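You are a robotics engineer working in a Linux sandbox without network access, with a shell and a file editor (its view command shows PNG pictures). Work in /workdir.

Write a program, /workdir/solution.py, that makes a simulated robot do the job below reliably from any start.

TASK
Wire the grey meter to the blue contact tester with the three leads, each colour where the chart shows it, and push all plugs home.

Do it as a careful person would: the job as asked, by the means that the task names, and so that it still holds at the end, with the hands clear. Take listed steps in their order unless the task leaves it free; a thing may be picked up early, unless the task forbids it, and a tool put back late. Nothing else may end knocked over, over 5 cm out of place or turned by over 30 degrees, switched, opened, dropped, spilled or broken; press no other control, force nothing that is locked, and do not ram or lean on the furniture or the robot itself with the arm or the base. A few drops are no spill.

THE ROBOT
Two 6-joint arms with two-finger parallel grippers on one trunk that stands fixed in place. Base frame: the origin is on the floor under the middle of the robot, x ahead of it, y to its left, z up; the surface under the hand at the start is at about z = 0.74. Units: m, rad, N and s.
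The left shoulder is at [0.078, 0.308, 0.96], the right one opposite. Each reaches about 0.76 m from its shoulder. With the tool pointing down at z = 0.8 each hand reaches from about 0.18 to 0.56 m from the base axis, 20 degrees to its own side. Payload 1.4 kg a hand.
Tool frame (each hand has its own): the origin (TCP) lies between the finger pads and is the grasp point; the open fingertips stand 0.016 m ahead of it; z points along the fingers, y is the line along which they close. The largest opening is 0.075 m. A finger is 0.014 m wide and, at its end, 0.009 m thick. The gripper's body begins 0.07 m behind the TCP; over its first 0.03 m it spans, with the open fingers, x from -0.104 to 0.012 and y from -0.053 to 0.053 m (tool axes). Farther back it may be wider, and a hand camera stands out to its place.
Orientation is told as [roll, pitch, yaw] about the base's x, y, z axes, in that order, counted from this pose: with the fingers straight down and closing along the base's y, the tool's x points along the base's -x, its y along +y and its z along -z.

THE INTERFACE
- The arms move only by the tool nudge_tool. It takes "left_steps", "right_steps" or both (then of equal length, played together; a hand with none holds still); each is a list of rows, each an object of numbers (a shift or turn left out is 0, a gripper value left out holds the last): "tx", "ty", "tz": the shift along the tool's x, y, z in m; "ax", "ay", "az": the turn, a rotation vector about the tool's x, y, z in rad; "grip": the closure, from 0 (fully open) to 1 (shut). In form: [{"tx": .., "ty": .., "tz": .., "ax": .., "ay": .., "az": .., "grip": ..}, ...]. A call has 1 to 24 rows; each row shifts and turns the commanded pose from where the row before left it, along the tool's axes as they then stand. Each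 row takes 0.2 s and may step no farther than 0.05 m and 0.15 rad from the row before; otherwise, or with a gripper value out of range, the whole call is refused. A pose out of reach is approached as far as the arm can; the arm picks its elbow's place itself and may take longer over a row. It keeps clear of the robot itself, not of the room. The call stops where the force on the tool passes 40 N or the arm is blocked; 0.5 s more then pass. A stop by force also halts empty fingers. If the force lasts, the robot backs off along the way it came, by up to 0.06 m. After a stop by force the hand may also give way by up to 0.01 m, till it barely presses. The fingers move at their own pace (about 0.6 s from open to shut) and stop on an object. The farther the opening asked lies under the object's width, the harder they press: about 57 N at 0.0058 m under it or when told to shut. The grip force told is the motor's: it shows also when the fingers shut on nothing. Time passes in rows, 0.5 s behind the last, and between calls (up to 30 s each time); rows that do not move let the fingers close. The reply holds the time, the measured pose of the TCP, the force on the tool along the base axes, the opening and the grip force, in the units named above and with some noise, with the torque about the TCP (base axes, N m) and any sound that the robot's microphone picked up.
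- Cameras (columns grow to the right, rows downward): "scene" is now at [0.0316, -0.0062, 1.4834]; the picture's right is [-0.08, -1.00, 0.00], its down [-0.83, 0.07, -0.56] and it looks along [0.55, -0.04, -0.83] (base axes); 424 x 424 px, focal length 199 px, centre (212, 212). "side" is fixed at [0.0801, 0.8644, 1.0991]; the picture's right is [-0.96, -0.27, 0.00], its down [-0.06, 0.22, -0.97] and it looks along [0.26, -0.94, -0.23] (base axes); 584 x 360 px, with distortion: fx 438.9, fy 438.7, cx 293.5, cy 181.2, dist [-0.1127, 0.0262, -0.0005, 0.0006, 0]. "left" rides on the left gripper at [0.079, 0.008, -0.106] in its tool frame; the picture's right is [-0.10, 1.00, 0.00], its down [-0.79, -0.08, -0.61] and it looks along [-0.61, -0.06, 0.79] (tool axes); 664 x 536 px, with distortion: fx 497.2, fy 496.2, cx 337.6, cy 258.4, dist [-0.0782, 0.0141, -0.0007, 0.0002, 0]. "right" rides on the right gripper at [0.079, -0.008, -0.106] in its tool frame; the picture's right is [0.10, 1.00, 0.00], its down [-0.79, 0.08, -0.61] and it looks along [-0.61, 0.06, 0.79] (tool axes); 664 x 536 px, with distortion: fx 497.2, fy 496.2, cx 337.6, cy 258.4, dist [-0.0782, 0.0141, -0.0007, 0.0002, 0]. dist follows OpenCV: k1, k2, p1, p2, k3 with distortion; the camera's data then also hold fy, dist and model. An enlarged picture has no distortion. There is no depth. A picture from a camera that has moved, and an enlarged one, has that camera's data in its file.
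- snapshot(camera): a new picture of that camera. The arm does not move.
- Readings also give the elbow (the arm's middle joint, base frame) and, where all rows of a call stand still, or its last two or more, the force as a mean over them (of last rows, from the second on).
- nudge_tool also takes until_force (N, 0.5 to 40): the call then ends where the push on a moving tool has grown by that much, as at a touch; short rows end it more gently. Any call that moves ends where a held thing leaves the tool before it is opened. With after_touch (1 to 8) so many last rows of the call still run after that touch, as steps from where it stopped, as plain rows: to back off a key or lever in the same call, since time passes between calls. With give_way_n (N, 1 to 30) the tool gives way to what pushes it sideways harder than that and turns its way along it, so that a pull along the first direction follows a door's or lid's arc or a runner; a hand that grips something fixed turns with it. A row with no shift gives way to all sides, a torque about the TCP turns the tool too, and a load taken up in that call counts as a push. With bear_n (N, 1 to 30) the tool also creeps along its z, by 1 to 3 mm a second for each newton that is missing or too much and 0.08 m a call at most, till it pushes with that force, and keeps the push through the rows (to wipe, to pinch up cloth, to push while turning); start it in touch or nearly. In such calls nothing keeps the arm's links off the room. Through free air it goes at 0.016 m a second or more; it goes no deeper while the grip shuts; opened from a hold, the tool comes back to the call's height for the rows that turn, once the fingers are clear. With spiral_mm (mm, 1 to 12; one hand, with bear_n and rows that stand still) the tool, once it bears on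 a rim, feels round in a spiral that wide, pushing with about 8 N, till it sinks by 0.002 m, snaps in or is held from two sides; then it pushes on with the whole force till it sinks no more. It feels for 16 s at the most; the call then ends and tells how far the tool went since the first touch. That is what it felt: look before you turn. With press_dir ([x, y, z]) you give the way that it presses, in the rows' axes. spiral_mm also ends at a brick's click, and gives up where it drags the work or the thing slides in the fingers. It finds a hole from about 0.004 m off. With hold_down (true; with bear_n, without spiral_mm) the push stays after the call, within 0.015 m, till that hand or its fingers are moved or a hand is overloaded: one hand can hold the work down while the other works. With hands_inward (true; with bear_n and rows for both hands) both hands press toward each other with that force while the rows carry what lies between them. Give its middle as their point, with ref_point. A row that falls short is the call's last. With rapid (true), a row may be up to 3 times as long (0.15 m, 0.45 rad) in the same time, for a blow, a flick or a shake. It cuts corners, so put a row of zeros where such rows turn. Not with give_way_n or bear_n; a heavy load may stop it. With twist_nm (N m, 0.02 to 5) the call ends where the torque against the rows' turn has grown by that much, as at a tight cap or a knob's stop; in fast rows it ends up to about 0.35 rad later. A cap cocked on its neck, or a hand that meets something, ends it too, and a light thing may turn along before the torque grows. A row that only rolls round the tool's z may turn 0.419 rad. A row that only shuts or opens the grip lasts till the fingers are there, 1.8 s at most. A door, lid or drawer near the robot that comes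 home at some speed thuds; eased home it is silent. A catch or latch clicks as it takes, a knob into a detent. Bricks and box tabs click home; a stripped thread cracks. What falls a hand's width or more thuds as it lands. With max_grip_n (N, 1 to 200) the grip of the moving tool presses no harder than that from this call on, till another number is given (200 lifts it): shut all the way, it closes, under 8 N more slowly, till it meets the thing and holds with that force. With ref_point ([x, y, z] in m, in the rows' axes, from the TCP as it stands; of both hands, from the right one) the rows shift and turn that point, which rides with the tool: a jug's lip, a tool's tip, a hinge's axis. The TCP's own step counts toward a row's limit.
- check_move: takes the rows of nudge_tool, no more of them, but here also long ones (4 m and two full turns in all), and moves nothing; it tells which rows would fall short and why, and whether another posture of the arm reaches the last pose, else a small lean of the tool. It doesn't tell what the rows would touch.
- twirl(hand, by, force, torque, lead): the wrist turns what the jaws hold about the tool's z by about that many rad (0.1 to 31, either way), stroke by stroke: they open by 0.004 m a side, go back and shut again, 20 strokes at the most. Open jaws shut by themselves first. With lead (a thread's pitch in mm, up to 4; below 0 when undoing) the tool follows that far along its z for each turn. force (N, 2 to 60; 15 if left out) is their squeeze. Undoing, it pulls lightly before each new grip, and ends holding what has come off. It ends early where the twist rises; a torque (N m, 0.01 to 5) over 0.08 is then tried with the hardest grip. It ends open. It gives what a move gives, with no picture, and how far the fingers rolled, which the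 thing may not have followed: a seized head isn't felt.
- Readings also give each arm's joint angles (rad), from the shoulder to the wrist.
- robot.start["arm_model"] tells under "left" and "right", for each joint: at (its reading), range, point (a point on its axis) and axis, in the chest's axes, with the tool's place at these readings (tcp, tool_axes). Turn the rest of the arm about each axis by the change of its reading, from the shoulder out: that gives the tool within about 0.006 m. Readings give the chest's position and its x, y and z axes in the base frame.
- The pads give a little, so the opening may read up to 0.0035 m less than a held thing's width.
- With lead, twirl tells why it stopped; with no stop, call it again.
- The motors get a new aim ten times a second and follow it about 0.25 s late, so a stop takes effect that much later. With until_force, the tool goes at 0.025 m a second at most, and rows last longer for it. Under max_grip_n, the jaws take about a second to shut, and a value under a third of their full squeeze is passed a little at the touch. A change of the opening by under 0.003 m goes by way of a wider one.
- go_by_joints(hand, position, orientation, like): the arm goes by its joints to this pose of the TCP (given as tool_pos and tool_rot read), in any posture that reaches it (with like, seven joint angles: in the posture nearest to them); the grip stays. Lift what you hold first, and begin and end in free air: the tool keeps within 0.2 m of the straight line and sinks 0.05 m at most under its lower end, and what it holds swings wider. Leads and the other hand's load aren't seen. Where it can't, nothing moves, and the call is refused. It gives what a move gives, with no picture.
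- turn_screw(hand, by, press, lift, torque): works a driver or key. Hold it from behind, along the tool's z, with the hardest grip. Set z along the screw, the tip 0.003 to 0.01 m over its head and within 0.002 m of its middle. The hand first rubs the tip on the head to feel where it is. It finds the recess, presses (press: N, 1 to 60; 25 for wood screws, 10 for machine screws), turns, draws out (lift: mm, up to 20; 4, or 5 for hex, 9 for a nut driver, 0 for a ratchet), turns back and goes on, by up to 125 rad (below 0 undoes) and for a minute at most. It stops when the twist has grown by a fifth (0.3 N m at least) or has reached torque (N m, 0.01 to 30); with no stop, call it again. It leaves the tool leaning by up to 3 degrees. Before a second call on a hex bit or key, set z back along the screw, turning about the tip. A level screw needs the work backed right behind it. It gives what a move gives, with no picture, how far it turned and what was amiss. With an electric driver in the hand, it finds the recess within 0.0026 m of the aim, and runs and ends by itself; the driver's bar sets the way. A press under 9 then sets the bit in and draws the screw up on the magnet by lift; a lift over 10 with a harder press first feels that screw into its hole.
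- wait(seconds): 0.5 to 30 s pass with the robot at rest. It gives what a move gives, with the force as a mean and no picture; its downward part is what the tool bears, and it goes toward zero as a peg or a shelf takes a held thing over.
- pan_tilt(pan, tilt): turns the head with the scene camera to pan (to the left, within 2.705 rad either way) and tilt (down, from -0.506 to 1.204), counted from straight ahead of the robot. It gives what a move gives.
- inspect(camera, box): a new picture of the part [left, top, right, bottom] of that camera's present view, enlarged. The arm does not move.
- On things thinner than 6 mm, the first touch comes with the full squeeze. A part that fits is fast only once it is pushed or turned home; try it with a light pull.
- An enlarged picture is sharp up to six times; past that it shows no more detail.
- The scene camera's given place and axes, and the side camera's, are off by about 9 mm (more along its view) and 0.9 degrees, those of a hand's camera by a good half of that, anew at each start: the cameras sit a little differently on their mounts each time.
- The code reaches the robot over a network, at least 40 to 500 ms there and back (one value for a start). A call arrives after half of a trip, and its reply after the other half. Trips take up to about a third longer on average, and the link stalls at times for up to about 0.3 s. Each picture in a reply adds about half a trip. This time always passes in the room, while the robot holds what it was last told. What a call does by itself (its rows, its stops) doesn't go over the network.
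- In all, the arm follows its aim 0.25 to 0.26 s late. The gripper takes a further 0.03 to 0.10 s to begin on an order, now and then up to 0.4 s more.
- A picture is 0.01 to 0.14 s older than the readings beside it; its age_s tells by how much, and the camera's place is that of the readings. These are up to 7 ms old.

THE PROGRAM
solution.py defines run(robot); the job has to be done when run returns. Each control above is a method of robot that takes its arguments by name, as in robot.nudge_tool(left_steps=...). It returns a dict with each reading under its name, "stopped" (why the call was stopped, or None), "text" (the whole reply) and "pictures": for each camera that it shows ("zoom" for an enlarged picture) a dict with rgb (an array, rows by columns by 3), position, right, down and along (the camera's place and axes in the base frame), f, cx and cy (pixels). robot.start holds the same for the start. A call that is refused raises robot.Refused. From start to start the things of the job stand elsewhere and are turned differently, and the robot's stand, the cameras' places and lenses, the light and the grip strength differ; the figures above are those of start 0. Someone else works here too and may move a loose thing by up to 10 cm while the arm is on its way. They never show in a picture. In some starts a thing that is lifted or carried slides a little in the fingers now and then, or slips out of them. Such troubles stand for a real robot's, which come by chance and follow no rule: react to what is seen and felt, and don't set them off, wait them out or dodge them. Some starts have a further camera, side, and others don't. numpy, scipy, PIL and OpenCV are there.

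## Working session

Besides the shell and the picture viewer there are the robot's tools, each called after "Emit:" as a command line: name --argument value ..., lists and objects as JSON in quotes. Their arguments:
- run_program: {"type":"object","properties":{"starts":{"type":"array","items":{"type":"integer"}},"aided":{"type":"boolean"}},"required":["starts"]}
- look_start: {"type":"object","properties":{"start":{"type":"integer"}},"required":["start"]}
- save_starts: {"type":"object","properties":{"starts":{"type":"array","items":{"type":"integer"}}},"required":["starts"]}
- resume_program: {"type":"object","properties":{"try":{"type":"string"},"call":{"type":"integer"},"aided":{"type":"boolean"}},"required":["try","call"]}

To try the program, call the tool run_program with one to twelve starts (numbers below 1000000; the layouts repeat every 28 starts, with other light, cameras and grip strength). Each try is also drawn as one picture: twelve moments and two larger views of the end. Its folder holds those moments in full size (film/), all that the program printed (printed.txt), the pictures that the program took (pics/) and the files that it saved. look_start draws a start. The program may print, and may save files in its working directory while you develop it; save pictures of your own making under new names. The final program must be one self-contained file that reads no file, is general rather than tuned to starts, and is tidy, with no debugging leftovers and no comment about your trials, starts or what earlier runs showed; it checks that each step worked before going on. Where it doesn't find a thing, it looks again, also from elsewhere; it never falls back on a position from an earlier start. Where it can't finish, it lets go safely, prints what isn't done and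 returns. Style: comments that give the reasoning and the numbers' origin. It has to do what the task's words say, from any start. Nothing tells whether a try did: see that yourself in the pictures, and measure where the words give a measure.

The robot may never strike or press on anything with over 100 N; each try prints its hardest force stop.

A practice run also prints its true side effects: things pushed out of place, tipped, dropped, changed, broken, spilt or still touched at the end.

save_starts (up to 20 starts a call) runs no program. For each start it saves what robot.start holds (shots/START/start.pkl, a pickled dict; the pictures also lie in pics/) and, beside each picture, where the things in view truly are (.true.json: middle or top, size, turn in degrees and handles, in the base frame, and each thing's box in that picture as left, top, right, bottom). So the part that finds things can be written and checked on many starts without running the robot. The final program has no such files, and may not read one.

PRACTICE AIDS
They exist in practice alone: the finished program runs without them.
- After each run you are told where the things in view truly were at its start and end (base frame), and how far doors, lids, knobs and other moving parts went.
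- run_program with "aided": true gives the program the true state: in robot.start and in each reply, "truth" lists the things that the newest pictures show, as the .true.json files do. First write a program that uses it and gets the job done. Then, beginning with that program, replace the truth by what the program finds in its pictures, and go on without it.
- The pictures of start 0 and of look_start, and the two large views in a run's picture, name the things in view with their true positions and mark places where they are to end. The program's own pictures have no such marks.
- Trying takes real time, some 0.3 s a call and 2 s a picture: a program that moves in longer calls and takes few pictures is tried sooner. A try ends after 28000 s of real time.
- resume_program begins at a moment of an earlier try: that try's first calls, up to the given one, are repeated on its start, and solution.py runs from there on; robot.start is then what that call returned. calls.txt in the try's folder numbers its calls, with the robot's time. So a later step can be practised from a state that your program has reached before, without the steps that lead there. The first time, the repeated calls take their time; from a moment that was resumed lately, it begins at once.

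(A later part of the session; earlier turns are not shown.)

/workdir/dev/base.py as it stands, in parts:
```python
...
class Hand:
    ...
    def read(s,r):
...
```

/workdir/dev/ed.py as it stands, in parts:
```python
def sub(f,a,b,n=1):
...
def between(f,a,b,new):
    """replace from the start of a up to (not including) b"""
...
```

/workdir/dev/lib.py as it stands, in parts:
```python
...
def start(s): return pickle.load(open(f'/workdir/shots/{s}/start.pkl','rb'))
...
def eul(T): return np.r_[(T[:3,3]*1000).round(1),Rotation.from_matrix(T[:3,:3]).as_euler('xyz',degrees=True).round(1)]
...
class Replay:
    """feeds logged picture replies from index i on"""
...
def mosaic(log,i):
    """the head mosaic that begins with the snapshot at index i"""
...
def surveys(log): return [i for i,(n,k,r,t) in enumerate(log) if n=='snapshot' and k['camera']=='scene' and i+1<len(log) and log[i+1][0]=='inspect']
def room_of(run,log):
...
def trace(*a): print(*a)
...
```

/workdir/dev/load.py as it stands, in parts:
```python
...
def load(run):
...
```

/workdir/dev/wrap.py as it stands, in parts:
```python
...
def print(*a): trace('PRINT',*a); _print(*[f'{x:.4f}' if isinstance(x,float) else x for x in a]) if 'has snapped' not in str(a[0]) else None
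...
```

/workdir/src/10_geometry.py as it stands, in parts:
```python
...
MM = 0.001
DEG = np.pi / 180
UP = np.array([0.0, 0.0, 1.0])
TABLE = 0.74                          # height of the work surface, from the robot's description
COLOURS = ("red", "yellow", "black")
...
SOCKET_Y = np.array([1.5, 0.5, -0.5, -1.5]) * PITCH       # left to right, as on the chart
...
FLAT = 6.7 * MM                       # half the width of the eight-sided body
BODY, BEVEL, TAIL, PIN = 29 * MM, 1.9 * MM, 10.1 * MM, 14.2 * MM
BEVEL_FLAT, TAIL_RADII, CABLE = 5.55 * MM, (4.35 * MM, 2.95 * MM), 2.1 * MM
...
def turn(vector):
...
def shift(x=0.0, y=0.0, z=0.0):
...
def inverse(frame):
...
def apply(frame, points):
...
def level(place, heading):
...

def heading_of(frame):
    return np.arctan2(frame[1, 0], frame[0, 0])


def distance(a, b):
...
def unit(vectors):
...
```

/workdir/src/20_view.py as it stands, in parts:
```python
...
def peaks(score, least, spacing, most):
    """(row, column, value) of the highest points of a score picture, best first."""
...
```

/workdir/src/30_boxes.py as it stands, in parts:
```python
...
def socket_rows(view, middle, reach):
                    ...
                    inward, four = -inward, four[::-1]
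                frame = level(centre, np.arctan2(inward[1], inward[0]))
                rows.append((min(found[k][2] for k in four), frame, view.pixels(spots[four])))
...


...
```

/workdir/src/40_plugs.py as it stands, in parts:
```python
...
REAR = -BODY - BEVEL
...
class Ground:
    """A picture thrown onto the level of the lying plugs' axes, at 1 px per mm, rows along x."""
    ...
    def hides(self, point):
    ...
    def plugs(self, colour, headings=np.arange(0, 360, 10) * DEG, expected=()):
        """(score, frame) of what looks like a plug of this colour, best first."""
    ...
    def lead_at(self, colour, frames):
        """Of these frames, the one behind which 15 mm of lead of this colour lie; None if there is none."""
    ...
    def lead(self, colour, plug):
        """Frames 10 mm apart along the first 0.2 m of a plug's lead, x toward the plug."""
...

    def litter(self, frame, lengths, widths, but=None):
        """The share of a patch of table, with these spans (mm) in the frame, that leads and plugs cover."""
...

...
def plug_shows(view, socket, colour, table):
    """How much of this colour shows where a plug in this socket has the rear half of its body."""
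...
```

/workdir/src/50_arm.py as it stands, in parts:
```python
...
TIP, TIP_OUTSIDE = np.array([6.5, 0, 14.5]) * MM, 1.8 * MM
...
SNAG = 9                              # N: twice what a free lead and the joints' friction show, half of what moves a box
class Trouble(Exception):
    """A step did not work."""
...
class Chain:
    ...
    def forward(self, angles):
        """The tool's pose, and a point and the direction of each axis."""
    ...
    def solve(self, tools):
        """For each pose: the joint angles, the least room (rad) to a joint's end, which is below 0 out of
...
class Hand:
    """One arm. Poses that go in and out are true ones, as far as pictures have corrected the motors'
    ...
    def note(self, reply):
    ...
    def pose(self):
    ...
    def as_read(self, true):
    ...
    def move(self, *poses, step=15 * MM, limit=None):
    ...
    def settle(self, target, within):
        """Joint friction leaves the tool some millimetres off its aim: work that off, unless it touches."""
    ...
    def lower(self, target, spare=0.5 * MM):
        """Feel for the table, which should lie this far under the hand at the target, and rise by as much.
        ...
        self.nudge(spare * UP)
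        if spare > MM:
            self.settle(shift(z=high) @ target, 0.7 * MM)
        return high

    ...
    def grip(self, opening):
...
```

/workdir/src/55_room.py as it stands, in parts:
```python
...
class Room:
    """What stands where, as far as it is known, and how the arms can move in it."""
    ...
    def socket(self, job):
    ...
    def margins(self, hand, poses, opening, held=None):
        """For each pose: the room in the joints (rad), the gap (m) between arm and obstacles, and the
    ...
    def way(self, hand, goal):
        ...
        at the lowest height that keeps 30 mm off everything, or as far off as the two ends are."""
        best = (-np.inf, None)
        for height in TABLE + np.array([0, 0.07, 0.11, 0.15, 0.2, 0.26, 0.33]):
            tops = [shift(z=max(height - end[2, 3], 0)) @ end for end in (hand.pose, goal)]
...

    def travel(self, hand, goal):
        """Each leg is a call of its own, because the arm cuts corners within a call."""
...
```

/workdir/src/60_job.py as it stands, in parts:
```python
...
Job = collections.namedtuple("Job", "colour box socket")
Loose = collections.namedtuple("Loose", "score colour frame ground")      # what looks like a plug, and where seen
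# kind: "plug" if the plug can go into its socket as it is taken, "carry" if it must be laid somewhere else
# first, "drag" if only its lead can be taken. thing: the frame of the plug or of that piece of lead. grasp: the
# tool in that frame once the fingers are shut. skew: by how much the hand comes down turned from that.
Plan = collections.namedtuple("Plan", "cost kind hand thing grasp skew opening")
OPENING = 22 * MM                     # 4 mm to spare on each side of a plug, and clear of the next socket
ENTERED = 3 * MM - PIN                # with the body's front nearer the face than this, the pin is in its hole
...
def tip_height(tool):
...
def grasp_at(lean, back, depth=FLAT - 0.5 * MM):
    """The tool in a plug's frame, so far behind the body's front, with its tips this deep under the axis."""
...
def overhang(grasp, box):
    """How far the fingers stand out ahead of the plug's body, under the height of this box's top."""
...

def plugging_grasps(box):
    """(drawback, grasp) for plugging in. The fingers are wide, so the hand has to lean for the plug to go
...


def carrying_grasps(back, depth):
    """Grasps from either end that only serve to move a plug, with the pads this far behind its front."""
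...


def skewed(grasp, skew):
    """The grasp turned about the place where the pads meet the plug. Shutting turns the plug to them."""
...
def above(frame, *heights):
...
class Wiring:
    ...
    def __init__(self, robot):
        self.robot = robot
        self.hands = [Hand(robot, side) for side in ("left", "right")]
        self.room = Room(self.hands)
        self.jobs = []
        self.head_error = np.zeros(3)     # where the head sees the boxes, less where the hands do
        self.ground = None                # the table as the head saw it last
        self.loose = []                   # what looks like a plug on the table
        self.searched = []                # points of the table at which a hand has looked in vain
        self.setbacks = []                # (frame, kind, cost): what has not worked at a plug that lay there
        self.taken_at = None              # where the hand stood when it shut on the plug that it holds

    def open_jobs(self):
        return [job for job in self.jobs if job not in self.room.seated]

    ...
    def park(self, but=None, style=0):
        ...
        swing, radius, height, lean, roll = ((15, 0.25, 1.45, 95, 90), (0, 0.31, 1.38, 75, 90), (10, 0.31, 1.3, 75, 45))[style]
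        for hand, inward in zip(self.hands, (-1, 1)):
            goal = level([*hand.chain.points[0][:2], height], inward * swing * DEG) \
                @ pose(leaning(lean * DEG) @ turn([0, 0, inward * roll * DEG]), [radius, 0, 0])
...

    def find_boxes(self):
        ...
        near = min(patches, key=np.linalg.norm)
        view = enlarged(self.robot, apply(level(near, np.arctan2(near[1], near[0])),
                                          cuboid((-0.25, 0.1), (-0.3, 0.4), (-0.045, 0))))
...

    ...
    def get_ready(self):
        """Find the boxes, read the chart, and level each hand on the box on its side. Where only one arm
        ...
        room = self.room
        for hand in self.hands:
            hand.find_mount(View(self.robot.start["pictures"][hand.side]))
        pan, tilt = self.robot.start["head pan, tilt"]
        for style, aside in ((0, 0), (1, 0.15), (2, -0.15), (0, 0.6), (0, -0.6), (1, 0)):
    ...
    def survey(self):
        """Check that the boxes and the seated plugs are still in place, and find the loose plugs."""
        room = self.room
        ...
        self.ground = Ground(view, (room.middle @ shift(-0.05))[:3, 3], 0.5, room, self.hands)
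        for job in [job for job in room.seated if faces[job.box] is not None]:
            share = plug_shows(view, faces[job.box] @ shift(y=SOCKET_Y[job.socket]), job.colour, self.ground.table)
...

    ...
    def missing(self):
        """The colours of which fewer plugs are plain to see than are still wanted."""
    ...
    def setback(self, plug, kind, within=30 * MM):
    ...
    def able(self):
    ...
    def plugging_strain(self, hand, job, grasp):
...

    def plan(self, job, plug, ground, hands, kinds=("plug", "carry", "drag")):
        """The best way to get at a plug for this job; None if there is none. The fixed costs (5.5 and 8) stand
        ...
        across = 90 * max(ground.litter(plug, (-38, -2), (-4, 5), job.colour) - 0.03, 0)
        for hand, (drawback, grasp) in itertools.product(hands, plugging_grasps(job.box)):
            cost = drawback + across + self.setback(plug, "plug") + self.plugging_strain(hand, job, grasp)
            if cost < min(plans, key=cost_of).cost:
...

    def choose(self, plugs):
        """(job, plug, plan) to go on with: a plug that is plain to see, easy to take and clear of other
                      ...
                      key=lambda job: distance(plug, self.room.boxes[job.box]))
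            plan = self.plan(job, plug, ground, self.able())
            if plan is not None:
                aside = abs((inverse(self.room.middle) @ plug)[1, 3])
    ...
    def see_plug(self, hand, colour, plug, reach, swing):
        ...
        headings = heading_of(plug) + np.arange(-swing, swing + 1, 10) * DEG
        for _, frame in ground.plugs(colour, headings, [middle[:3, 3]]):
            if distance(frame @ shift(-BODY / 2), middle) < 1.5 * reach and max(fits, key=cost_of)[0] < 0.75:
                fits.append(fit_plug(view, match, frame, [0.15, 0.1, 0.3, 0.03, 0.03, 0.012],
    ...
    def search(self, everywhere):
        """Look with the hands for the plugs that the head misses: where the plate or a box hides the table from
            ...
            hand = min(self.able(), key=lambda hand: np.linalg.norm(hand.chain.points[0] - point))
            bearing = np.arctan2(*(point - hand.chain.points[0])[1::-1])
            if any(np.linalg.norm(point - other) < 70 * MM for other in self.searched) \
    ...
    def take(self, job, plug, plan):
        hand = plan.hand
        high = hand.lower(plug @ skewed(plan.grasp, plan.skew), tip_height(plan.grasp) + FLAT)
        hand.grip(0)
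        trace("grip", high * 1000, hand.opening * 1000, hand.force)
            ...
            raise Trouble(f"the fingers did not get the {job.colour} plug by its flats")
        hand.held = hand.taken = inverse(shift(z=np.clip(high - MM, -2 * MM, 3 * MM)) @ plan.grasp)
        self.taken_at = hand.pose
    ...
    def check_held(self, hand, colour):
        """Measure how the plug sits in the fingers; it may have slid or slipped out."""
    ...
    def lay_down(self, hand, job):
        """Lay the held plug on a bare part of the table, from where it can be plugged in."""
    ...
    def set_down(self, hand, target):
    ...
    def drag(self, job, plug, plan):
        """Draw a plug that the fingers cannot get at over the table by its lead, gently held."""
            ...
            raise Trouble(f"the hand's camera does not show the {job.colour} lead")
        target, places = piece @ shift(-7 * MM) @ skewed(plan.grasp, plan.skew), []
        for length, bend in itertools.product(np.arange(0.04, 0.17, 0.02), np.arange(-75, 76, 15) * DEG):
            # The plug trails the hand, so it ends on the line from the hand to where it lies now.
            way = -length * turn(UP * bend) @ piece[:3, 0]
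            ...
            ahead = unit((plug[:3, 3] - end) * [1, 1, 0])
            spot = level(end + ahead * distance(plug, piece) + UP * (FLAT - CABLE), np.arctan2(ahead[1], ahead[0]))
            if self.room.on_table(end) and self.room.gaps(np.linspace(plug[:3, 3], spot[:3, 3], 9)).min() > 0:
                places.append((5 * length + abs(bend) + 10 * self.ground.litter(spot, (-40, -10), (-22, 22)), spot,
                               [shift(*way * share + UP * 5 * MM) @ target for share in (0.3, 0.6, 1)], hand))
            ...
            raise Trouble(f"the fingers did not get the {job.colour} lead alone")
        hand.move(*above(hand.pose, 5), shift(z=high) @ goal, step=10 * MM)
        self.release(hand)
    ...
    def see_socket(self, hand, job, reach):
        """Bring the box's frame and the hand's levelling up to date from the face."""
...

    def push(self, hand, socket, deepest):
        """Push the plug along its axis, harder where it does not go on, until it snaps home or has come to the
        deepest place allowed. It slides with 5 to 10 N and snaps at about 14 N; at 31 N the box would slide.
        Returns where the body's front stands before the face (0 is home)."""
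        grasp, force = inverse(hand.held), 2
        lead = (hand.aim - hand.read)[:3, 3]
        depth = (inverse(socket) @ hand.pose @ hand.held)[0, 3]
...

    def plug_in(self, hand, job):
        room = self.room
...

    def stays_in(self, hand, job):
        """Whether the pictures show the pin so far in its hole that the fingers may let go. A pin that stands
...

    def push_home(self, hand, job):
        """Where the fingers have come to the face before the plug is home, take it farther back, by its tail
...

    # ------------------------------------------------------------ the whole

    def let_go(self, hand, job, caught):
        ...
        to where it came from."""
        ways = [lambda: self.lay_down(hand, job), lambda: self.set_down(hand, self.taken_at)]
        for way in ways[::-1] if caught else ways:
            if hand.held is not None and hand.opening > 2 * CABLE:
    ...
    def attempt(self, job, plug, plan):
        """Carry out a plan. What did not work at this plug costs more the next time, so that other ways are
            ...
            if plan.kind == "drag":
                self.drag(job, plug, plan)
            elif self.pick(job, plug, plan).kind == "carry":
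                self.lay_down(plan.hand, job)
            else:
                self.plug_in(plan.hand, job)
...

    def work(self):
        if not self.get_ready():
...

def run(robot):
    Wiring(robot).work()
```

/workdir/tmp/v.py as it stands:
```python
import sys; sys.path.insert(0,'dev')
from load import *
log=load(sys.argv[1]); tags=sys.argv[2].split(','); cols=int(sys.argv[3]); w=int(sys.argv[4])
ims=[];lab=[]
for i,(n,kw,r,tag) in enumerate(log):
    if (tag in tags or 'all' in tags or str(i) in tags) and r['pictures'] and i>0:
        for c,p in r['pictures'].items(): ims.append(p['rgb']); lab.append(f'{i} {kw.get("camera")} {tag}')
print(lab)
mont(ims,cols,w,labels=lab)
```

View /workdir/tmp/a.png

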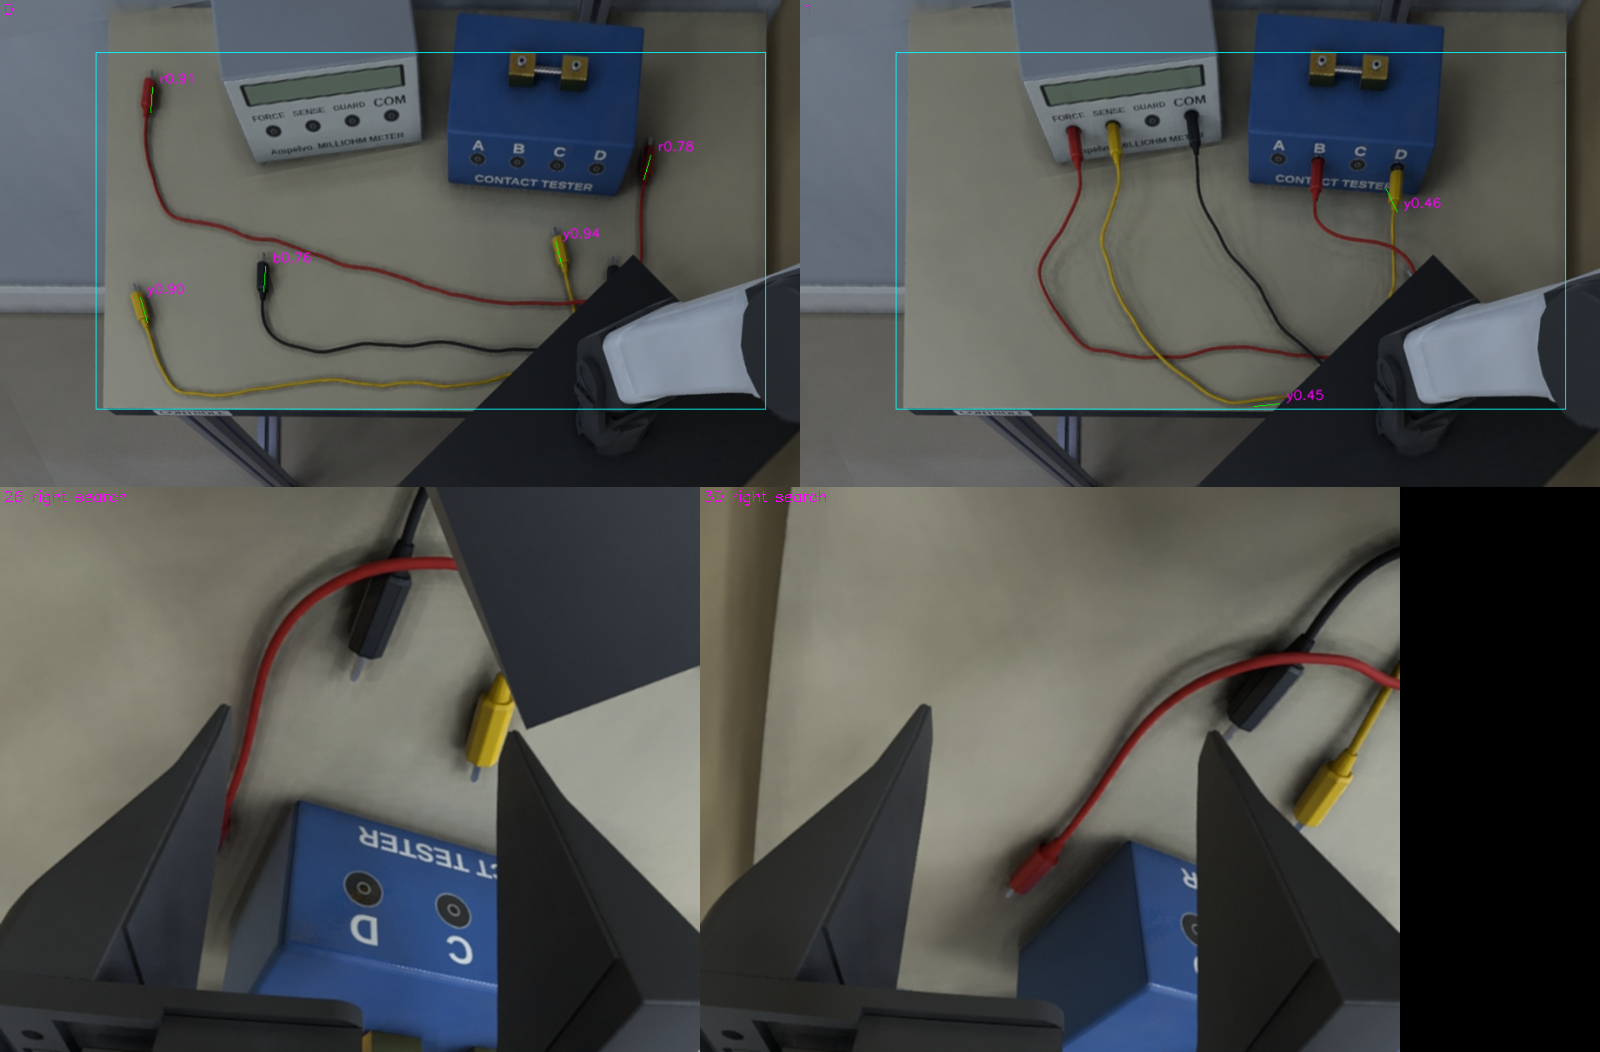

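```bash
cd /workdir && cat > tmp/p20.py <<'E'
exec(open('dev/lib.py').read())
run='016_start48'; log=load(run); room,hands,head=room_of(run,log)
st=log[26][2]['state']; h=hands[1]; h.tilt,h.sag=st['tilt'],st['sag']; h.note(log[25][2]); room.boxes=st['boxes']
plug=level([0.184,-0.477,TABLE+FLAT],-42*DEG)
res=[]
for lean in (-30,-20,-15,-8,0,8,15,30,45):
  for way in (0,180):
    for skew in range(-60,61,10):
        g=level([-BODY/2,0,0],way*DEG)@grasp_at(lean*DEG,TIP[2]*np.sin(lean*DEG))
        poses=above(plug@skewed(g,skew*DEG),0,25,50); op=OPENING+20*MM*abs(np.sin(skew*DEG))
        r,gap,_=room.margins(h,poses,op)
        res.append((min(r.min()/0.03,gap.min()/0.005),lean,way,skew,round(r.min(),2),round(gap.min()*1000,1)))
for x in sorted(res,reverse=True)[:14]: print(x)
E
python3 tmp/p20.py | sed 's/np.float64//g'
```

```text
((3.46393068472286), -20, 0, -60, (0.75), (17.3))
((3.0552811089173404), -20, 0, -50, (0.72), (15.3))
((2.864310366402245), -30, 0, -50, (0.56), (14.3))
((2.7864476468304256), -15, 0, -50, (0.75), (13.9))
((2.7864476468304256), -15, 0, -60, (0.71), (13.9))
((1.50843360512265), -8, 0, -40, (0.65), (7.5))
((1.50843360512265), -8, 0, -50, (0.63), (7.5))
((1.50843360512265), -8, 0, -60, (0.6), (7.5))
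((1.2692092365295116), -30, 0, -40, (0.53), (6.3))
((1.2544268394676317), -20, 0, -40, (0.7), (6.3))
((1.2218897070609636), -15, 0, -40, (0.78), (6.1))
((0.1302744916784282), -30, 0, -60, (0.61), (0.7))
((-0.40000000000000036), 0, 0, 30, (0.48), (-2.0))
((-0.4665714697707327), 0, 0, 40, (0.46), (-2.3))
```

```bash
cd /workdir && cat > tmp/p21.py <<'E'
exec(open('dev/lib.py').read())
import re
for run in ('016_start48','016_start52','015_start20'):
  log=load(run); room,hands,head=room_of(run,log)
  for l in open(f'runs/{run}/trace.txt'):
    if 'no free way' not in l: continue
    i=int(re.match(r'\[(\d+)',l)[1]); j=max(k for k in range(i+1) if 'state' in log[k][2]); st=log[j][2]['state']
    h=hands[st['side']=='right']; h.tilt,h.sag=st['tilt'],st['sag']; h.note(log[max(k for k in range(i+1) if 'left_opening' in log[k][2])][2]); room.boxes=st['boxes']; h.held=st['held']
    job=Job(*st['job']); goal=room.socket(job)@shift(-35*MM,0,40*MM)@inverse(h.held)
    print(run,i,job,eul(h.pose),eul(goal))
    for height in TABLE + np.array([0, 0.07, 0.11, 0.15, 0.2]):
            hand=h
            tops = [shift(z=max(height - end[2, 3], 0)) @ end for end in (hand.pose, goal)]
            angles = hand.chain.solve(hand.as_read(tops))[0]
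            count = int(max(distance(*tops) / 0.03, np.ptp(angles, axis=0).max() / 0.1)) + 2
            across = np.array([hand.chain.forward(step)[0] for step in np.linspace(*angles, count)])
            across[:, :3, :3], across[:, 2, 3] = hand.tilt @ across[:, :3, :3], across[:, 2, 3] - hand.sag
            poses = [*np.linspace(hand.pose, tops[0], 6), *across, *np.linspace(tops[1], goal, 6)]
            r, gap, heights = room.margins(hand, poses, hand.opening, hand.held)
            print(height,'room',r[0].round(3),r.min().round(3),r.argmin(),'gap',(gap[[0,-1]]*1000).round(),(gap.min()*1000).round(),(angles/DEG).round().tolist())
E
python3 tmp/p21.py
```

```text
016_start48 182 Job(colour='red', box='meter', socket=0) [ 708.  -213.3  802.4  179.8   44.9  163.8] [ 500.1 -246.6  833.9  180.    45.   142.2]
0.74 room 0.06 0.06 0 gap [41. 21.] -4.0 [[12.0, 73.0, 39.0, 26.0, 110.0, 17.0], [17.0, 27.0, 113.0, 7.0, 127.0, 41.0]]
0.81 room 0.06 0.056 5 gap [41. 21.] -4.0 [[12.0, 72.0, 38.0, 27.0, 110.0, 17.0], [17.0, 27.0, 113.0, 7.0, 127.0, 41.0]]
0.85 room 0.06 0.027 5 gap [41. 21.] -3.0 [[12.0, 71.0, 30.0, 35.0, 110.0, 17.0], [17.0, 25.0, 112.0, 10.0, 127.0, 41.0]]
0.89 room 0.06 -0.017 5 gap [41. 21.] 21.0 [[12.0, 75.0, 14.0, 48.0, 110.0, 17.0], [17.0, 21.0, 108.0, 19.0, 127.0, 41.0]]
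0.94 room 0.06 -0.092 5 gap [41. 21.] 21.0 [[12.0, 70.0, 14.0, 53.0, 110.0, 17.0], [17.0, 17.0, 100.0, 30.0, 127.0, 41.0]]
016_start52 290 Job(colour='black', box='meter', socket=3) [ 607.1 -216.5  799.7  179.9   46.   117.8] [ 379.7 -322.9  836.3  180.    45.   140.9]
0.74 room 0.082 0.082 6 gap [19. 21.] -34.0 [[18.0, 69.0, 43.0, 57.0, 136.0, 75.0], [8.0, 3.0, 146.0, -4.0, 122.0, 36.0]]
0.81 room 0.082 0.075 6 gap [19. 21.] -30.0 [[18.0, 69.0, 42.0, 59.0, 136.0, 75.0], [8.0, 3.0, 146.0, -4.0, 122.0, 36.0]]
0.85 room 0.082 0.04 6 gap [19. 21.] -10.0 [[18.0, 68.0, 34.0, 67.0, 136.0, 75.0], [8.0, 0.0, 145.0, -0.0, 122.0, 36.0]]
0.89 room 0.082 -0.009 5 gap [19. 21.] 19.0 [[18.0, 73.0, 14.0, 82.0, 136.0, 75.0], [8.0, -6.0, 139.0, 11.0, 122.0, 36.0]]
0.94 room 0.082 -0.091 5 gap [19. 21.] 19.0 [[18.0, 68.0, 14.0, 87.0, 136.0, 75.0], [8.0, -11.0, 131.0, 25.0, 122.0, 36.0]]
015_start20 384 Job(colour='red', box='meter', socket=0) [ 707.2 -215.6  798.5  179.1   45.7  171.4] [ 503.4 -248.9  835.1 -180.    45.   142.7]
0.74 room 0.071 0.071 6 gap [30. 21.] -4.0 [[10.0, 72.0, 41.0, 24.0, 103.0, 9.0], [16.0, 28.0, 110.0, 10.0, 126.0, 39.0]]
0.81 room 0.071 0.066 6 gap [30. 21.] -4.0 [[10.0, 71.0, 40.0, 26.0, 103.0, 9.0], [16.0, 28.0, 110.0, 10.0, 126.0, 39.0]]
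0.85 room 0.071 0.036 6 gap [30. 21.] -4.0 [[10.0, 70.0, 33.0, 34.0, 103.0, 9.0], [16.0, 27.0, 109.0, 13.0, 126.0, 39.0]]
0.89 room 0.071 -0.009 5 gap [30. 21.] 21.0 [[10.0, 75.0, 14.0, 48.0, 103.0, 9.0], [16.0, 23.0, 105.0, 21.0, 126.0, 39.0]]
0.94 room 0.071 -0.085 5 gap [30. 21.] 21.0 [[10.0, 70.0, 14.0, 53.0, 103.0, 9.0], [16.0, 19.0, 98.0, 32.0, 126.0, 39.0]]
```

```bash
cd /workdir && python3 tmp/t.py 016_start36 160 205 seated,face,held,relax | cut -c1-200; python3 tmp/v.py 016_start36 167,168,169,170,171,186 3 560
```

```text
[165] loose [(black, 0.72, 682, 167, 80), (red, 0.93, 624, 110, 40), (red, 0.72, 221, 548, 40), (yellow, 0.97, 706, 112, 50)]
[165] JOB (red, tester, 1) left [623.8 109.8 746.7 0. 0. 40. ] plug 1.45
[167] see red [626.9 105. 744.2 -2.3 1.7 45.4] 0.94
[171] see red [637.9 114.4 743.1 -3.8 -3.9 42.8] 0.38
[171] see red [604.5 87.4 747.1 -1.8 -0. 43.8] 0.29
[171] PRINT Trying again: the hands camera does not show the red plug.
[179] loose [(black, 0.71, 682, 167, 80), (red, 0.93, 624, 110, 40), (red, 0.72, 221, 548, 40), (yellow, 0.96, 706, 112, 50)]
[179] JOB (red, tester, 1) left [623.8 109.8 746.7 0. 0. 40. ] plug 4.45
[182] see red [625.7 104.3 744.5 -1.6 3. 44.1] 0.94
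[186] see red [637.8 113. 743.5 -2.8 -4.1 42.8] 0.38
[186] PRINT Trying again: the hands camera does not show the red plug.
[193] loose [(black, 0.69, 683, 168, 80), (red, 0.93, 624, 110, 40), (red, 0.72, 221, 548, 40), (yellow, 0.97, 706, 112, 50)]
[193] JOB (red, tester, 1) left [623.8 109.8 746.7 0. 0. 40. ] carry 6.06
[196] see red [626.8 103. 746.7 -2. 3.2 43.9] 0.95
[199] see red [623.9 105.7 746.3 -2.7 3.7 43.2] 0.89
[199] plan carry 6.65 -10.00 [-24.8 0. 8.6 180. 45. 180. ]
['167 left see_plug', '171 left see_plug', '186 left see_plug']
```

View /workdir/tmp/a.png

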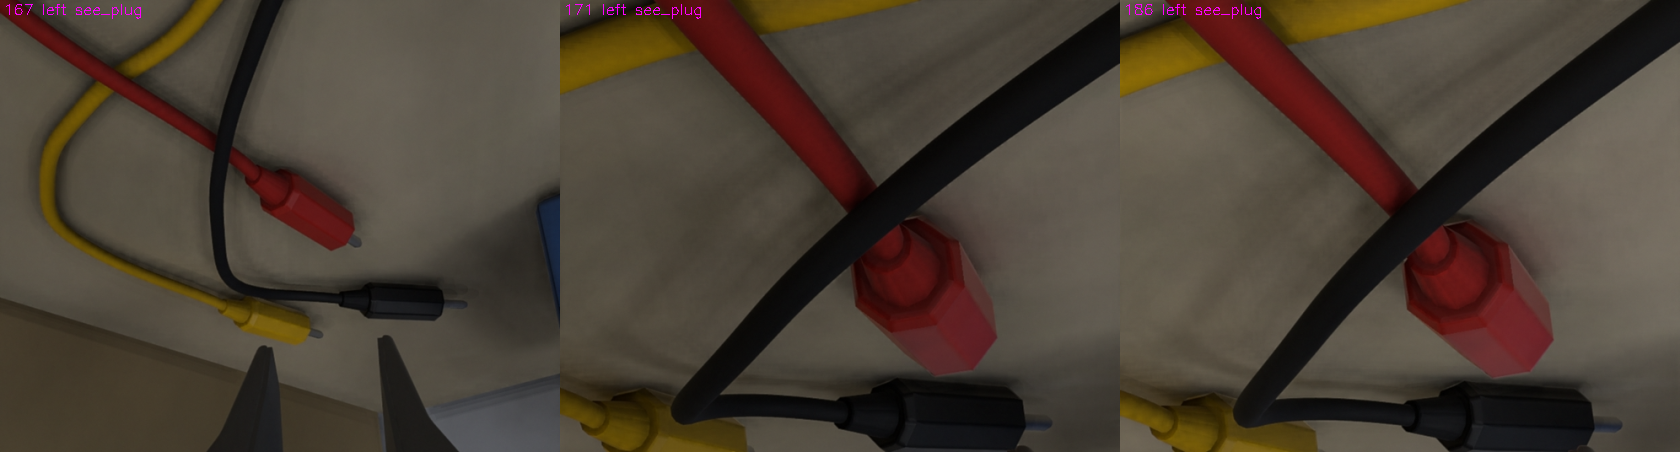

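```bash
cd /workdir && grep -h "seated" runs/016*/trace.txt runs/015*/trace.txt | awk '{print $3,$NF}' | sort | awk '{c=$1; v=$2; if(!(c in mn)||v<mn[c])mn[c]=v; s[c]+=v;n[c]++} END{for(c in mn)print c,mn[c],s[c]/n[c],n[c]}'; cat > tmp/d4.py <<'E'
exec(open('dev/lib.py').read())
J=[Job('red','meter',0),Job('red','tester',1),Job('yellow','meter',1),Job('yellow','tester',3),Job('black','meter',3),Job('black','tester',0)]
for run in ('016_start44','016_start48','016_start36','016_start30'):
    log=load(run); room,hands,head=room_of(run,log); S=surveys(log)
    for i in S[-8::2]:
        if log[i+1][0]!='inspect' or i<18: continue
        v=mosaic(log,i); v.frame=shift(*-head)@v.frame
        g=Ground(v,(room.middle@shift(-0.05))[:3,3],0.5,room,[])
        faces={n:room.faces[n].search(v,f) for n,f in room.boxes.items()}
        print(run,i,[None if faces[j.box] is None else round(float(plug_shows(v,faces[j.box]@shift(y=SOCKET_Y[j.socket]),j.colour,g.table)),2) for j in J])
E
python3 tmp/d4.py
```

```text
('red', 1.0 1 108
('yellow', 0.8383138 0.998793 134
('black', 0.92269355 0.985271 105
016_start44 115 [0.0, 0.0, 1.0, 0.0, 0.18, 0.95]
016_start44 220 [1.0, 0.0, 1.0, 1.0, 0.19, 0.96]
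016_start44 372 [1.0, 1.0, 1.0, 1.0, 0.19, 0.96]
016_start48 92 [0.0, 0.0, 0.0, 0.0, 1.0, 0.03]
016_start48 200 [0.0, 0.0, 1.0, 0.0, 1.0, 0.03]
016_start48 273 [1.0, 0.0, 1.0, 0.0, 1.0, 0.02]
016_start48 436 [1.0, 0.0, 1.0, 1.0, 1.0, 0.04]
016_start36 175 [0.0, 0.0, 1.0, 0.0, 1.0, 0.0]
016_start36 235 [0.0, 0.0, 1.0, 0.0, 1.0, 0.01]
016_start36 359 [1.0, 1.0, 1.0, 0.0, 1.0, 0.01]
016_start36 456 [1.0, 1.0, 1.0, 0.0, 1.0, 1.0]
016_start30 69 [0.0, 0.0, 0.0, 0.0, 0.1, 0.93]
016_start30 171 [0.0, 0.0, 1.0, 1.0, 0.09, 0.92]
016_start30 294 [1.0, 1.0, 1.0, 1.0, 0.11, 0.95]
```

```bash
cd /workdir && rm -rf tmp/src_016 && cp -r src tmp/src_016 && cat dev/ed.py && python3 - <<'E'
exec(open('/workdir/dev/ed.py').read())
J='src/60_job.py'
between(J,'def plugging_grasps(box):','def carrying_grasps','''def plugging_grasps(box, clear=2.7 * MM, bite=7.5 * MM):
    """(drawback, grasp) for plugging in, with the fingers this clear of the face when the plug is home, as far
    as the pads' bite on its body allows. The fingers are wide, so the hand has to lean; by more than 45 degrees,
    the camera would lie on the table. Where the plate is in the camera's way, a hand at 14 to 18 degrees passes
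    over both the plate and the low tester, but sets the pin in only part of the way."""
    for drawback, lean in [(0, 45)] if box == "meter" else [(0, 40), (0.15, 45), (0.3, 35), (1.5, 16), (2, 14)]:
        grasp = grasp_at(lean * DEG, 0)
        pads = apply(grasp, TIP * [-1, 1, 1])[0]
        yield drawback, shift(-min(overhang(grasp, box) + clear, BODY - bite + pads)) @ grasp


''')
sub(J,'''# first, "drag" if only its lead can be taken. thing: the frame of the plug or of that piece of lead. grasp: the
# tool in that frame once the fingers are shut. skew: by how much the hand comes down turned from that.''',
'''# first, "drag" if only its lead can be taken, "push" if it stands in its socket. thing: the frame of the plug or
# of that piece of lead. grasp: the tool in that frame once the fingers are shut. skew: by how much the hand comes
# down turned from that.''')
sub(J,'''        self.hands = [Hand(robot, side) for side in ("left", "right")]
        self.room = Room(self.hands)
        self.jobs = []
''','''        hands = [Hand(robot, side) for side in ("left", "right")]
        self.room = Room(hands)
        # The head starts facing the work. An arm that stands behind it neither reaches the work nor hides it,
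        # and may have a wall close by: it stays where it is.
        self.hands = [hand for hand in hands
                      if abs(bearing_of(hand.chain.points[0]) - robot.start["head pan, tilt"][0]) < 100 * DEG]
        self.jobs = []
        self.begun = []                   # the jobs whose plug stands in its socket but has not snapped home
''')
sub(J,'''return [job for job in self.jobs if job not in self.room.seated]''','''return [job for job in self.jobs if job not in self.room.seated and job not in self.begun]''')
sub(J,'''        for hand, inward in zip(self.hands, (-1, 1)):
            goal''','''        for hand in self.hands:
            inward = -np.sign(hand.chain.points[0][1])
            goal''')
sub(J,'level(near, np.arctan2(near[1], near[0]))','level(near, bearing_of(near))')
sub(J,'''            bearing = np.arctan2(*(point - hand.chain.points[0])[1::-1])''','''            bearing = bearing_of(point - hand.chain.points[0])''')
sub(J,'np.arctan2(ahead[1], ahead[0]))','bearing_of(ahead))')
sub('src/30_boxes.py','np.arctan2(inward[1], inward[0])','bearing_of(inward)')
sub('src/10_geometry.py','''def heading_of(frame):
    return np.arctan2(frame[1, 0], frame[0, 0])
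''','''def bearing_of(vector):
    return np.arctan2(vector[1], vector[0])


def heading_of(frame):
    return bearing_of(frame[:, 0])
''')
between(J,'''        for job in [job for job in room.seated if faces[job.box] is not None]:''','''        self.loose = []
        self.note_plugs''','''        self.begun = []
        for job in [job for job in self.jobs if faces[job.box] is not None]:
            # A plug in its socket shows with 0.85 or more, an empty socket with 0.2 at most.
            share = plug_shows(view, faces[job.box] @ shift(y=SOCKET_Y[job.socket]), job.colour, self.ground.table)
            trace("seated", tuple(job), share)
            if job in room.seated and share < 0.3:
                print(f"The {job.colour} plug is no longer in the {job.box}.")
                room.seated.remove(job)
            elif job not in room.seated and share > 0.7:
                self.begun.append(job)
''')
sub(J,'"""Check that the boxes and the seated plugs are still in place, and find the loose plugs."""','"""Check that the boxes are still in place, see which sockets hold their plugs, and find the loose ones."""')
sub(J,'''    def choose(self, plugs):''','''    def pushing(self, job, hands):
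        """The best plan to push home a plug that stands in its socket: from so far back that the fingers stay
        5 mm clear of the face, by its tail if need be."""
        socket = self.room.socket(job)
        return min((Plan(drawback + self.plugging_strain(hand, job, grasp), "push", hand, socket, grasp, 0.0, OPENING)
                    for hand in hands for drawback, grasp in plugging_grasps(job.box, 5 * MM, -TAIL)), key=cost_of)

    def choose(self, plugs, kinds=("plug", "carry", "drag")):''')
sub(J,'''            plan = self.plan(job, plug, ground, self.able())
''','''            plan = self.plan(job, plug, ground, self.able(), kinds)
''')
sub(J,'''def plan(self, job, plug, ground, hands, kinds=("plug", "carry", "drag")):''','''def plan(self, job, plug, ground, hands, kinds):''')
sub(J,'''        for hand, (drawback, grasp) in itertools.product(hands, plugging_grasps(job.box)):
''','''        for hand, (drawback, grasp) in itertools.product(hands if "plug" in kinds else [], plugging_grasps(job.box)):
''')
sub(J,'''        for _, frame in ground.plugs(colour, headings, [middle[:3, 3]]):
''','''        for _, frame in ground.plugs(colour, headings, [middle[:3, 3]]) + [(0, plug)]:
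''')
sub(J,'''        high = hand.lower(plug @ skewed(plan.grasp, plan.skew), tip_height(plan.grasp) + FLAT)
''','''        high = hand.lower(plug @ skewed(plan.grasp, plan.skew))
''')
sub(J,'''inverse(shift(z=np.clip(high - MM, -2 * MM, 3 * MM)) @ plan.grasp)''','''inverse(shift(z=MM) @ plan.grasp)     # the tips reach 1 mm farther than they show''')
sub(J,'''        target, places = piece @ shift(-7 * MM) @ skewed(plan.grasp, plan.skew), []
''','''        target, places = piece @ shift(-7 * MM) @ skewed(plan.grasp, plan.skew), []
        per_metre = -15 if self.ground.hides(plug[:3, 3]) else 5      # a plug out of sight may lie far behind
''')
sub(J,'places.append((5 * length + abs(bend)','places.append((per_metre * length + abs(bend)')
sub(J,'''shift(z=high) @ goal, step=10 * MM)''','''shift(z=high) @ goal, step=10 * MM, limit=SNAG)''')
sub(J,'''    def push(self, hand, socket, deepest):
        """Push the plug along its axis, harder where it does not go on, until it snaps home or has come to the
        deepest place allowed. It slides with 5 to 10 N and snaps at about 14 N; at 31 N the box would slide.
        Returns where the body's front stands before the face (0 is home)."""
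        grasp, force = inverse(hand.held), 2
''','''    def come_before(self, hand, job, grasp):
        """Bring the hand before and above the socket, and look at the face; again if the box was moved."""
        for reach in (20 * MM, 10 * MM):
            self.room.travel(hand, self.room.socket(job) @ shift(-35 * MM, 0, 40 * MM) @ grasp)
            if not self.see_socket(hand, job, reach):
                break

    def line_up(self, hand, job):
        """The frame along whose x the held plug goes in. It is the socket's, unless the plug has tipped in the
        fingers so that the hand would have no room: the pin has some degrees of play in its hole."""
        options = []
        for pitch in range(-4, 5):
            socket = self.room.socket(job) @ pose(turn([0, pitch * DEG, 0]))
            poses = [socket @ shift(-back * MM) @ inverse(hand.held) for back in (28, 11)]
            room, gap, height = (margin.min() for margin in self.room.margins(hand, poses, hand.opening))
            if room > 0.03 and gap > 0 and height > 10 * MM:
                options.append((abs(pitch) / 2 + max(4 - gap / MM, 0), socket))
        if not options:
            raise Trouble(f"the {job.colour} plug cannot go in as it is held")
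        trace("line", eul(inverse(self.room.socket(job)) @ min(options, key=cost_of)[1])[4], min(options, key=cost_of)[0])
        return min(options, key=cost_of)[1]

    def push(self, hand, job, socket):
        """Push the plug along this frame's x, harder where it does not go on, until it snaps home or the fingers
        are at the face. It slides with 5 to 10 N and snaps at about 14 N; at 31 N the box would slide. Returns
        where the body's front stands before the face (0 is home)."""
        grasp, force = inverse(hand.held), 2
        # Under load the readings run some 2 mm ahead of the fingers.
        deepest = min(2 * MM - overhang(inverse(self.room.socket(job)) @ socket @ grasp, job.box), 4 * MM)
''')
between(J,'    def plug_in(self, hand, job):','    def stays_in','''    def draw_out(self, hand, job):
        """Straight back, in case the pin is in its hole."""
        hand.move(shift(*-25 * MM * self.room.socket(job)[:3, 0]) @ hand.pose, step=5 * MM)

    def plug_in(self, hand, job):
        def station(socket, back):
            return socket @ shift(-back * MM) @ inverse(hand.held)
        self.come_before(hand, job, inverse(hand.held))
        self.check_held(hand, job.colour)
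        hand.move(station(self.line_up(hand, job), 28), limit=SNAG)
        self.see_socket(hand, job, 10 * MM)
        hand.snapped = False
        try:
            # The hole takes a pin from about 1.5 mm off. The camera looks along the plug from above, so it
            # tells left from right well and the height less well: if the pin stands on the rim, try that.
            for up in (0, 0, -1.5, 1.5, -3, 3):
                hand.settle(station(self.line_up(hand, job), 21), MM)
                self.check_held(hand, job.colour)
                self.see_socket(hand, job, 6 * MM)
                socket = shift(z=up * MM) @ self.line_up(hand, job)
                hand.settle(station(socket, 17), 0.5 * MM)
                depth = self.push(hand, job, socket)
                if hand.snapped or (depth > ENTERED and self.stays_in(hand, job)):
                    break
            else:
                raise Trouble(f"the {job.colour} plug does not go into its socket")
        except Trouble:
            if not hand.snapped:
                self.draw_out(hand, job)
                raise
        self.push_home(hand, job, (inverse(self.room.socket(job)) @ hand.pose @ hand.held)[0, 3])

''')
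between(J,'    def push_home(self, hand, job):','    # ------------------------------------------------------------ the whole','''    def push_home(self, hand, job, depth):
        """Until the plug, which stands in its socket at this depth, has snapped home: take it farther back
        and push again. Then let go and rise."""
        try:
            for _ in range(3):
                if hand.snapped:
                    break
                hand.grip(OPENING)
                hand.held = None
                self.see_socket(hand, job, 6 * MM)
                plan = self.pushing(job, [hand])
                plug = plan.thing @ shift(min(depth, -2 * MM))
                hand.settle(plug @ plan.grasp, 0.7 * MM)
                hand.grip(0)
                trace("regrip", hand.opening * 1000, eul(plan.grasp), depth * 1000, plan.cost)
                if hand.opening < 2 * CABLE:
                    raise Trouble(f"the fingers missed the {job.colour} plug in its socket")
                hand.held = hand.taken = inverse(hand.pose) @ plug
                depth = self.push(hand, job, plan.thing)
            if not hand.snapped:
                raise Trouble(f"the {job.colour} plug does not snap home")
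        except Trouble:
            if not hand.snapped:
                self.draw_out(hand, job)
                raise
        hand.grip(OPENING)
        hand.held = None
        self.room.seated.add(job)
        print(f"The {job.colour} plug has snapped into the {job.box}'s socket {job.socket + 1}.")
        hand.move(shift(*-12 * MM * self.room.socket(job)[:3, 0] + 45 * MM * UP) @ hand.pose, step=10 * MM)

    def take_up_again(self, job, plan):
        """Go back to a plug that stands in its socket, between 2 and 10 mm short of home, and push it home."""
        hand, depth = plan.hand, -6 * MM
        hand.grip(OPENING)
        self.come_before(hand, job, plan.grasp)
        for height in (25 * MM, 0):
            hand.move(self.room.socket(job) @ shift(depth, 0, height) @ plan.grasp, limit=SNAG)
            self.see_socket(hand, job, 10 * MM)
        hand.snapped, self.taken_at = False, None
        self.push_home(hand, job, depth)

''')
sub(J,'''                self.drag(job, plug, plan)
''','''                self.drag(job, plug, plan)
            elif plan.kind == "push":
                self.take_up_again(job, plan)
''')
sub(J,'''        ways = [lambda: self.lay_down(hand, job), lambda: self.set_down(hand, self.taken_at)]
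''','''        ways = [lambda: self.lay_down(hand, job)]
        if self.taken_at is not None:
            ways.append(lambda: self.set_down(hand, self.taken_at))
''')
between(J,'    def work(self):','def run(robot):','''    def next_step(self):
        """(job, plug, plan) to go on with; None if nothing more can be done."""
        for job in self.begun:
            plan = self.pushing(job, self.able())
            if plan.cost + self.setback(plan.thing, "push") < 12:     # three or four tries
                return job, plan.thing, plan
        if not self.open_jobs():
            return None
        # A hidden plug comes first, before other leads are laid over it.
        choice = (self.missing() and self.search(False)) or self.choose(self.loose)
        # What no hand gets at is drawn out by its lead, from where that runs out of the head's sight.
        choice = choice or self.choose(
            (Loose(0.75, colour, end, self.ground) for colour in self.missing() for end in self.ground.lost_ends(colour)
             if self.setback(end, "drag") < 9 and all(distance(end, self.room.socket(job)) > 0.1 for job in self.jobs)),
            ("drag",))
        if not choice:
            self.searched = []
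        return choice or self.search(True)

    def work(self):
        if not self.get_ready():
            print("Not done: the boxes or the chart were not found, so nothing is wired.")
            return
        for _ in range(self.ROUNDS):
            try:
                self.survey()
                choice = self.next_step()
                if choice is None:
                    break
                self.attempt(*choice)
            except Trouble as trouble:
                print(f"Looking again: {trouble}.")
        for job in self.jobs:
            if job not in self.room.seated:
                print(f"Not done: the {job.colour} plug is not home in the {job.box}'s socket {job.socket + 1}.")


''')
A='src/50_arm.py'
sub(A,'''        if spare > MM:
            self.settle(shift(z=high) @ target, 0.7 * MM)
''','')
R='src/55_room.py'
sub(R,'''        best = (-np.inf, None)
        for height in TABLE''','''        def over(end):                # drawn in by 50 mm where the arm would be at full stretch
            top = shift(z=max(height - end[2, 3], 0)) @ end
            stretched = height > end[2, 3] and hand.chain.solve(hand.as_read([top]))[1][0] < 0.01
            return shift(*stretched * 50 * MM * unit((hand.chain.points[0] - top[:3, 3]) * [1, 1, 0])) @ top
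        best = (-np.inf, None)
        for height in TABLE''')
sub(R,'''            tops = [shift(z=max(height - end[2, 3], 0)) @ end for end in (hand.pose, goal)]
''','''            tops = [over(hand.pose), over(goal)]
''')
P='src/40_plugs.py'
sub(P,'''    def litter(self''','''    def lost_ends(self, colour):
        """Where leads of this colour run out of sight: frames as if their plugs lay just beyond."""
        rim = cv2.dilate((~self.shown).astype(np.uint8), np.ones((13, 13)))
        for row, column, _ in peaks(cv2.blur(self.match[colour], (3, 3)) * rim, 0.5, 25, 6):
            frames = [level(self.points[row, column], heading * DEG) for heading in range(0, 360, 10)]
            frames = [frame for frame in frames if self.hides(apply(frame, [20 * MM, 0, 0]))]
            frame = self.lead_at(colour, frames) if frames else None
            if frame is not None:
                yield frame @ shift(TAIL - REAR)

    def litter(self''')
E
./build.sh; cat > tmp/p22.py <<'E'
exec(open('dev/lib.py').read())
for b in('meter','tester'):
    for d,g in plugging_grasps(b): print(b,d,eul(g),round(overhang(g,b)*1000,1))
    for d,g in plugging_grasps(b,5*MM,-TAIL): print('  home',b,d,eul(g),round(overhang(g,b)*1000,1))
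run='016_start48'; log=load(run); room,hands,head=room_of(run,log); S=surveys(log)
W=Wiring(Replay(log,0)); W.room=room; W.hands=[hands[1]]; h=hands[1]; st=log[425][2]['state']; h.tilt,h.sag,h.levelled=st['tilt'],st['sag'],True
W.jobs=[Job('red','meter',0),Job('red','tester',1),Job('yellow','meter',1),Job('yellow','tester',3),Job('black','meter',3),Job('black','tester',0)]
room.seated=set(W.jobs[:3]+W.jobs[4:5]); W.begun=[W.jobs[3]]
i=S[-1]; h.note(log[i-1][2]); v=mosaic(log,i); v.frame=shift(*-head)@v.frame
W.ground=Ground(v,(room.middle@shift(-0.05))[:3,3],0.5,room,W.hands)
for d,g in plugging_grasps('tester'): print(d,W.plugging_strain(h,W.jobs[3],g))
p=W.pushing(W.jobs[3],[h]); print(p.cost,eul(p.grasp))
for c in COLOURS:
    for e in W.ground.lost_ends(c): print(c,eul(e),round(min(distance(e,room.socket(j)) for j in W.jobs),3),len(W.ground.lead(c,e)))
W.begun=[];room.seated.add(W.jobs[3]); W.search=lambda x:None
j,pl,p=W.next_step(); print(j,eul(pl),p.kind,p.cost,eul(p.thing),eul(p.grasp),p.skew)
E
python3 tmp/p22.py
```

```text
def sub(f,a,b,n=1):
    f='/workdir/src/'+f; s=open(f).read(); assert s.count(a)>=1,(f,a); assert n==0 or s.count(a)==n,(f,a,s.count(a)); open(f,'w').write(s.replace(a,b))
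def between(f,a,b,new):
    """replace from the start of a up to (not including) b"""
    f='/workdir/src/'+f; s=open(f).read(); i=s.index(a); j=s.index(b,i) if b else len(s); open(f,'w').write(s[:i]+new+s[j:])
meter 0 [-34.2   0.    8.6 180.   45.  180. ] -2.7Traceback (most recent call last):
  File "<stdin>", line 3, in <module>
  File "<string>", line 5, in between
FileNotFoundError: [Errno 2] No such file or directory: '/workdir/src/src/60_job.py'
Traceback (most recent call last):
  File "/workdir/tmp/p22.py", line 4, in <module>
    for d,g in plugging_grasps(b,5*MM,-TAIL): print('  home',b,d,eul(g),round(overhang(g,b)*1000,1))
               ~~~~~~~~~~~~~~~^^^^^^^^^^^^^^
TypeError: plugging_grasps() takes 1 positional argument but 3 were given
```

```bash
ls -t /tmp/bash_jobs.$UID/ | head -3; d=/tmp/bash_jobs.$UID/$(ls -t /tmp/bash_jobs.$UID/ | sed -n 2p); ls -la $d
```

```text
64fbc2c87834
total 12
drwx------ 3 agent agent 4096 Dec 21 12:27 .
drwxrwxrwt 4 root  root  4096 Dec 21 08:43 ..
drwx------ 2 agent agent 4096 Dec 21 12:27 64fbc2c87834
```

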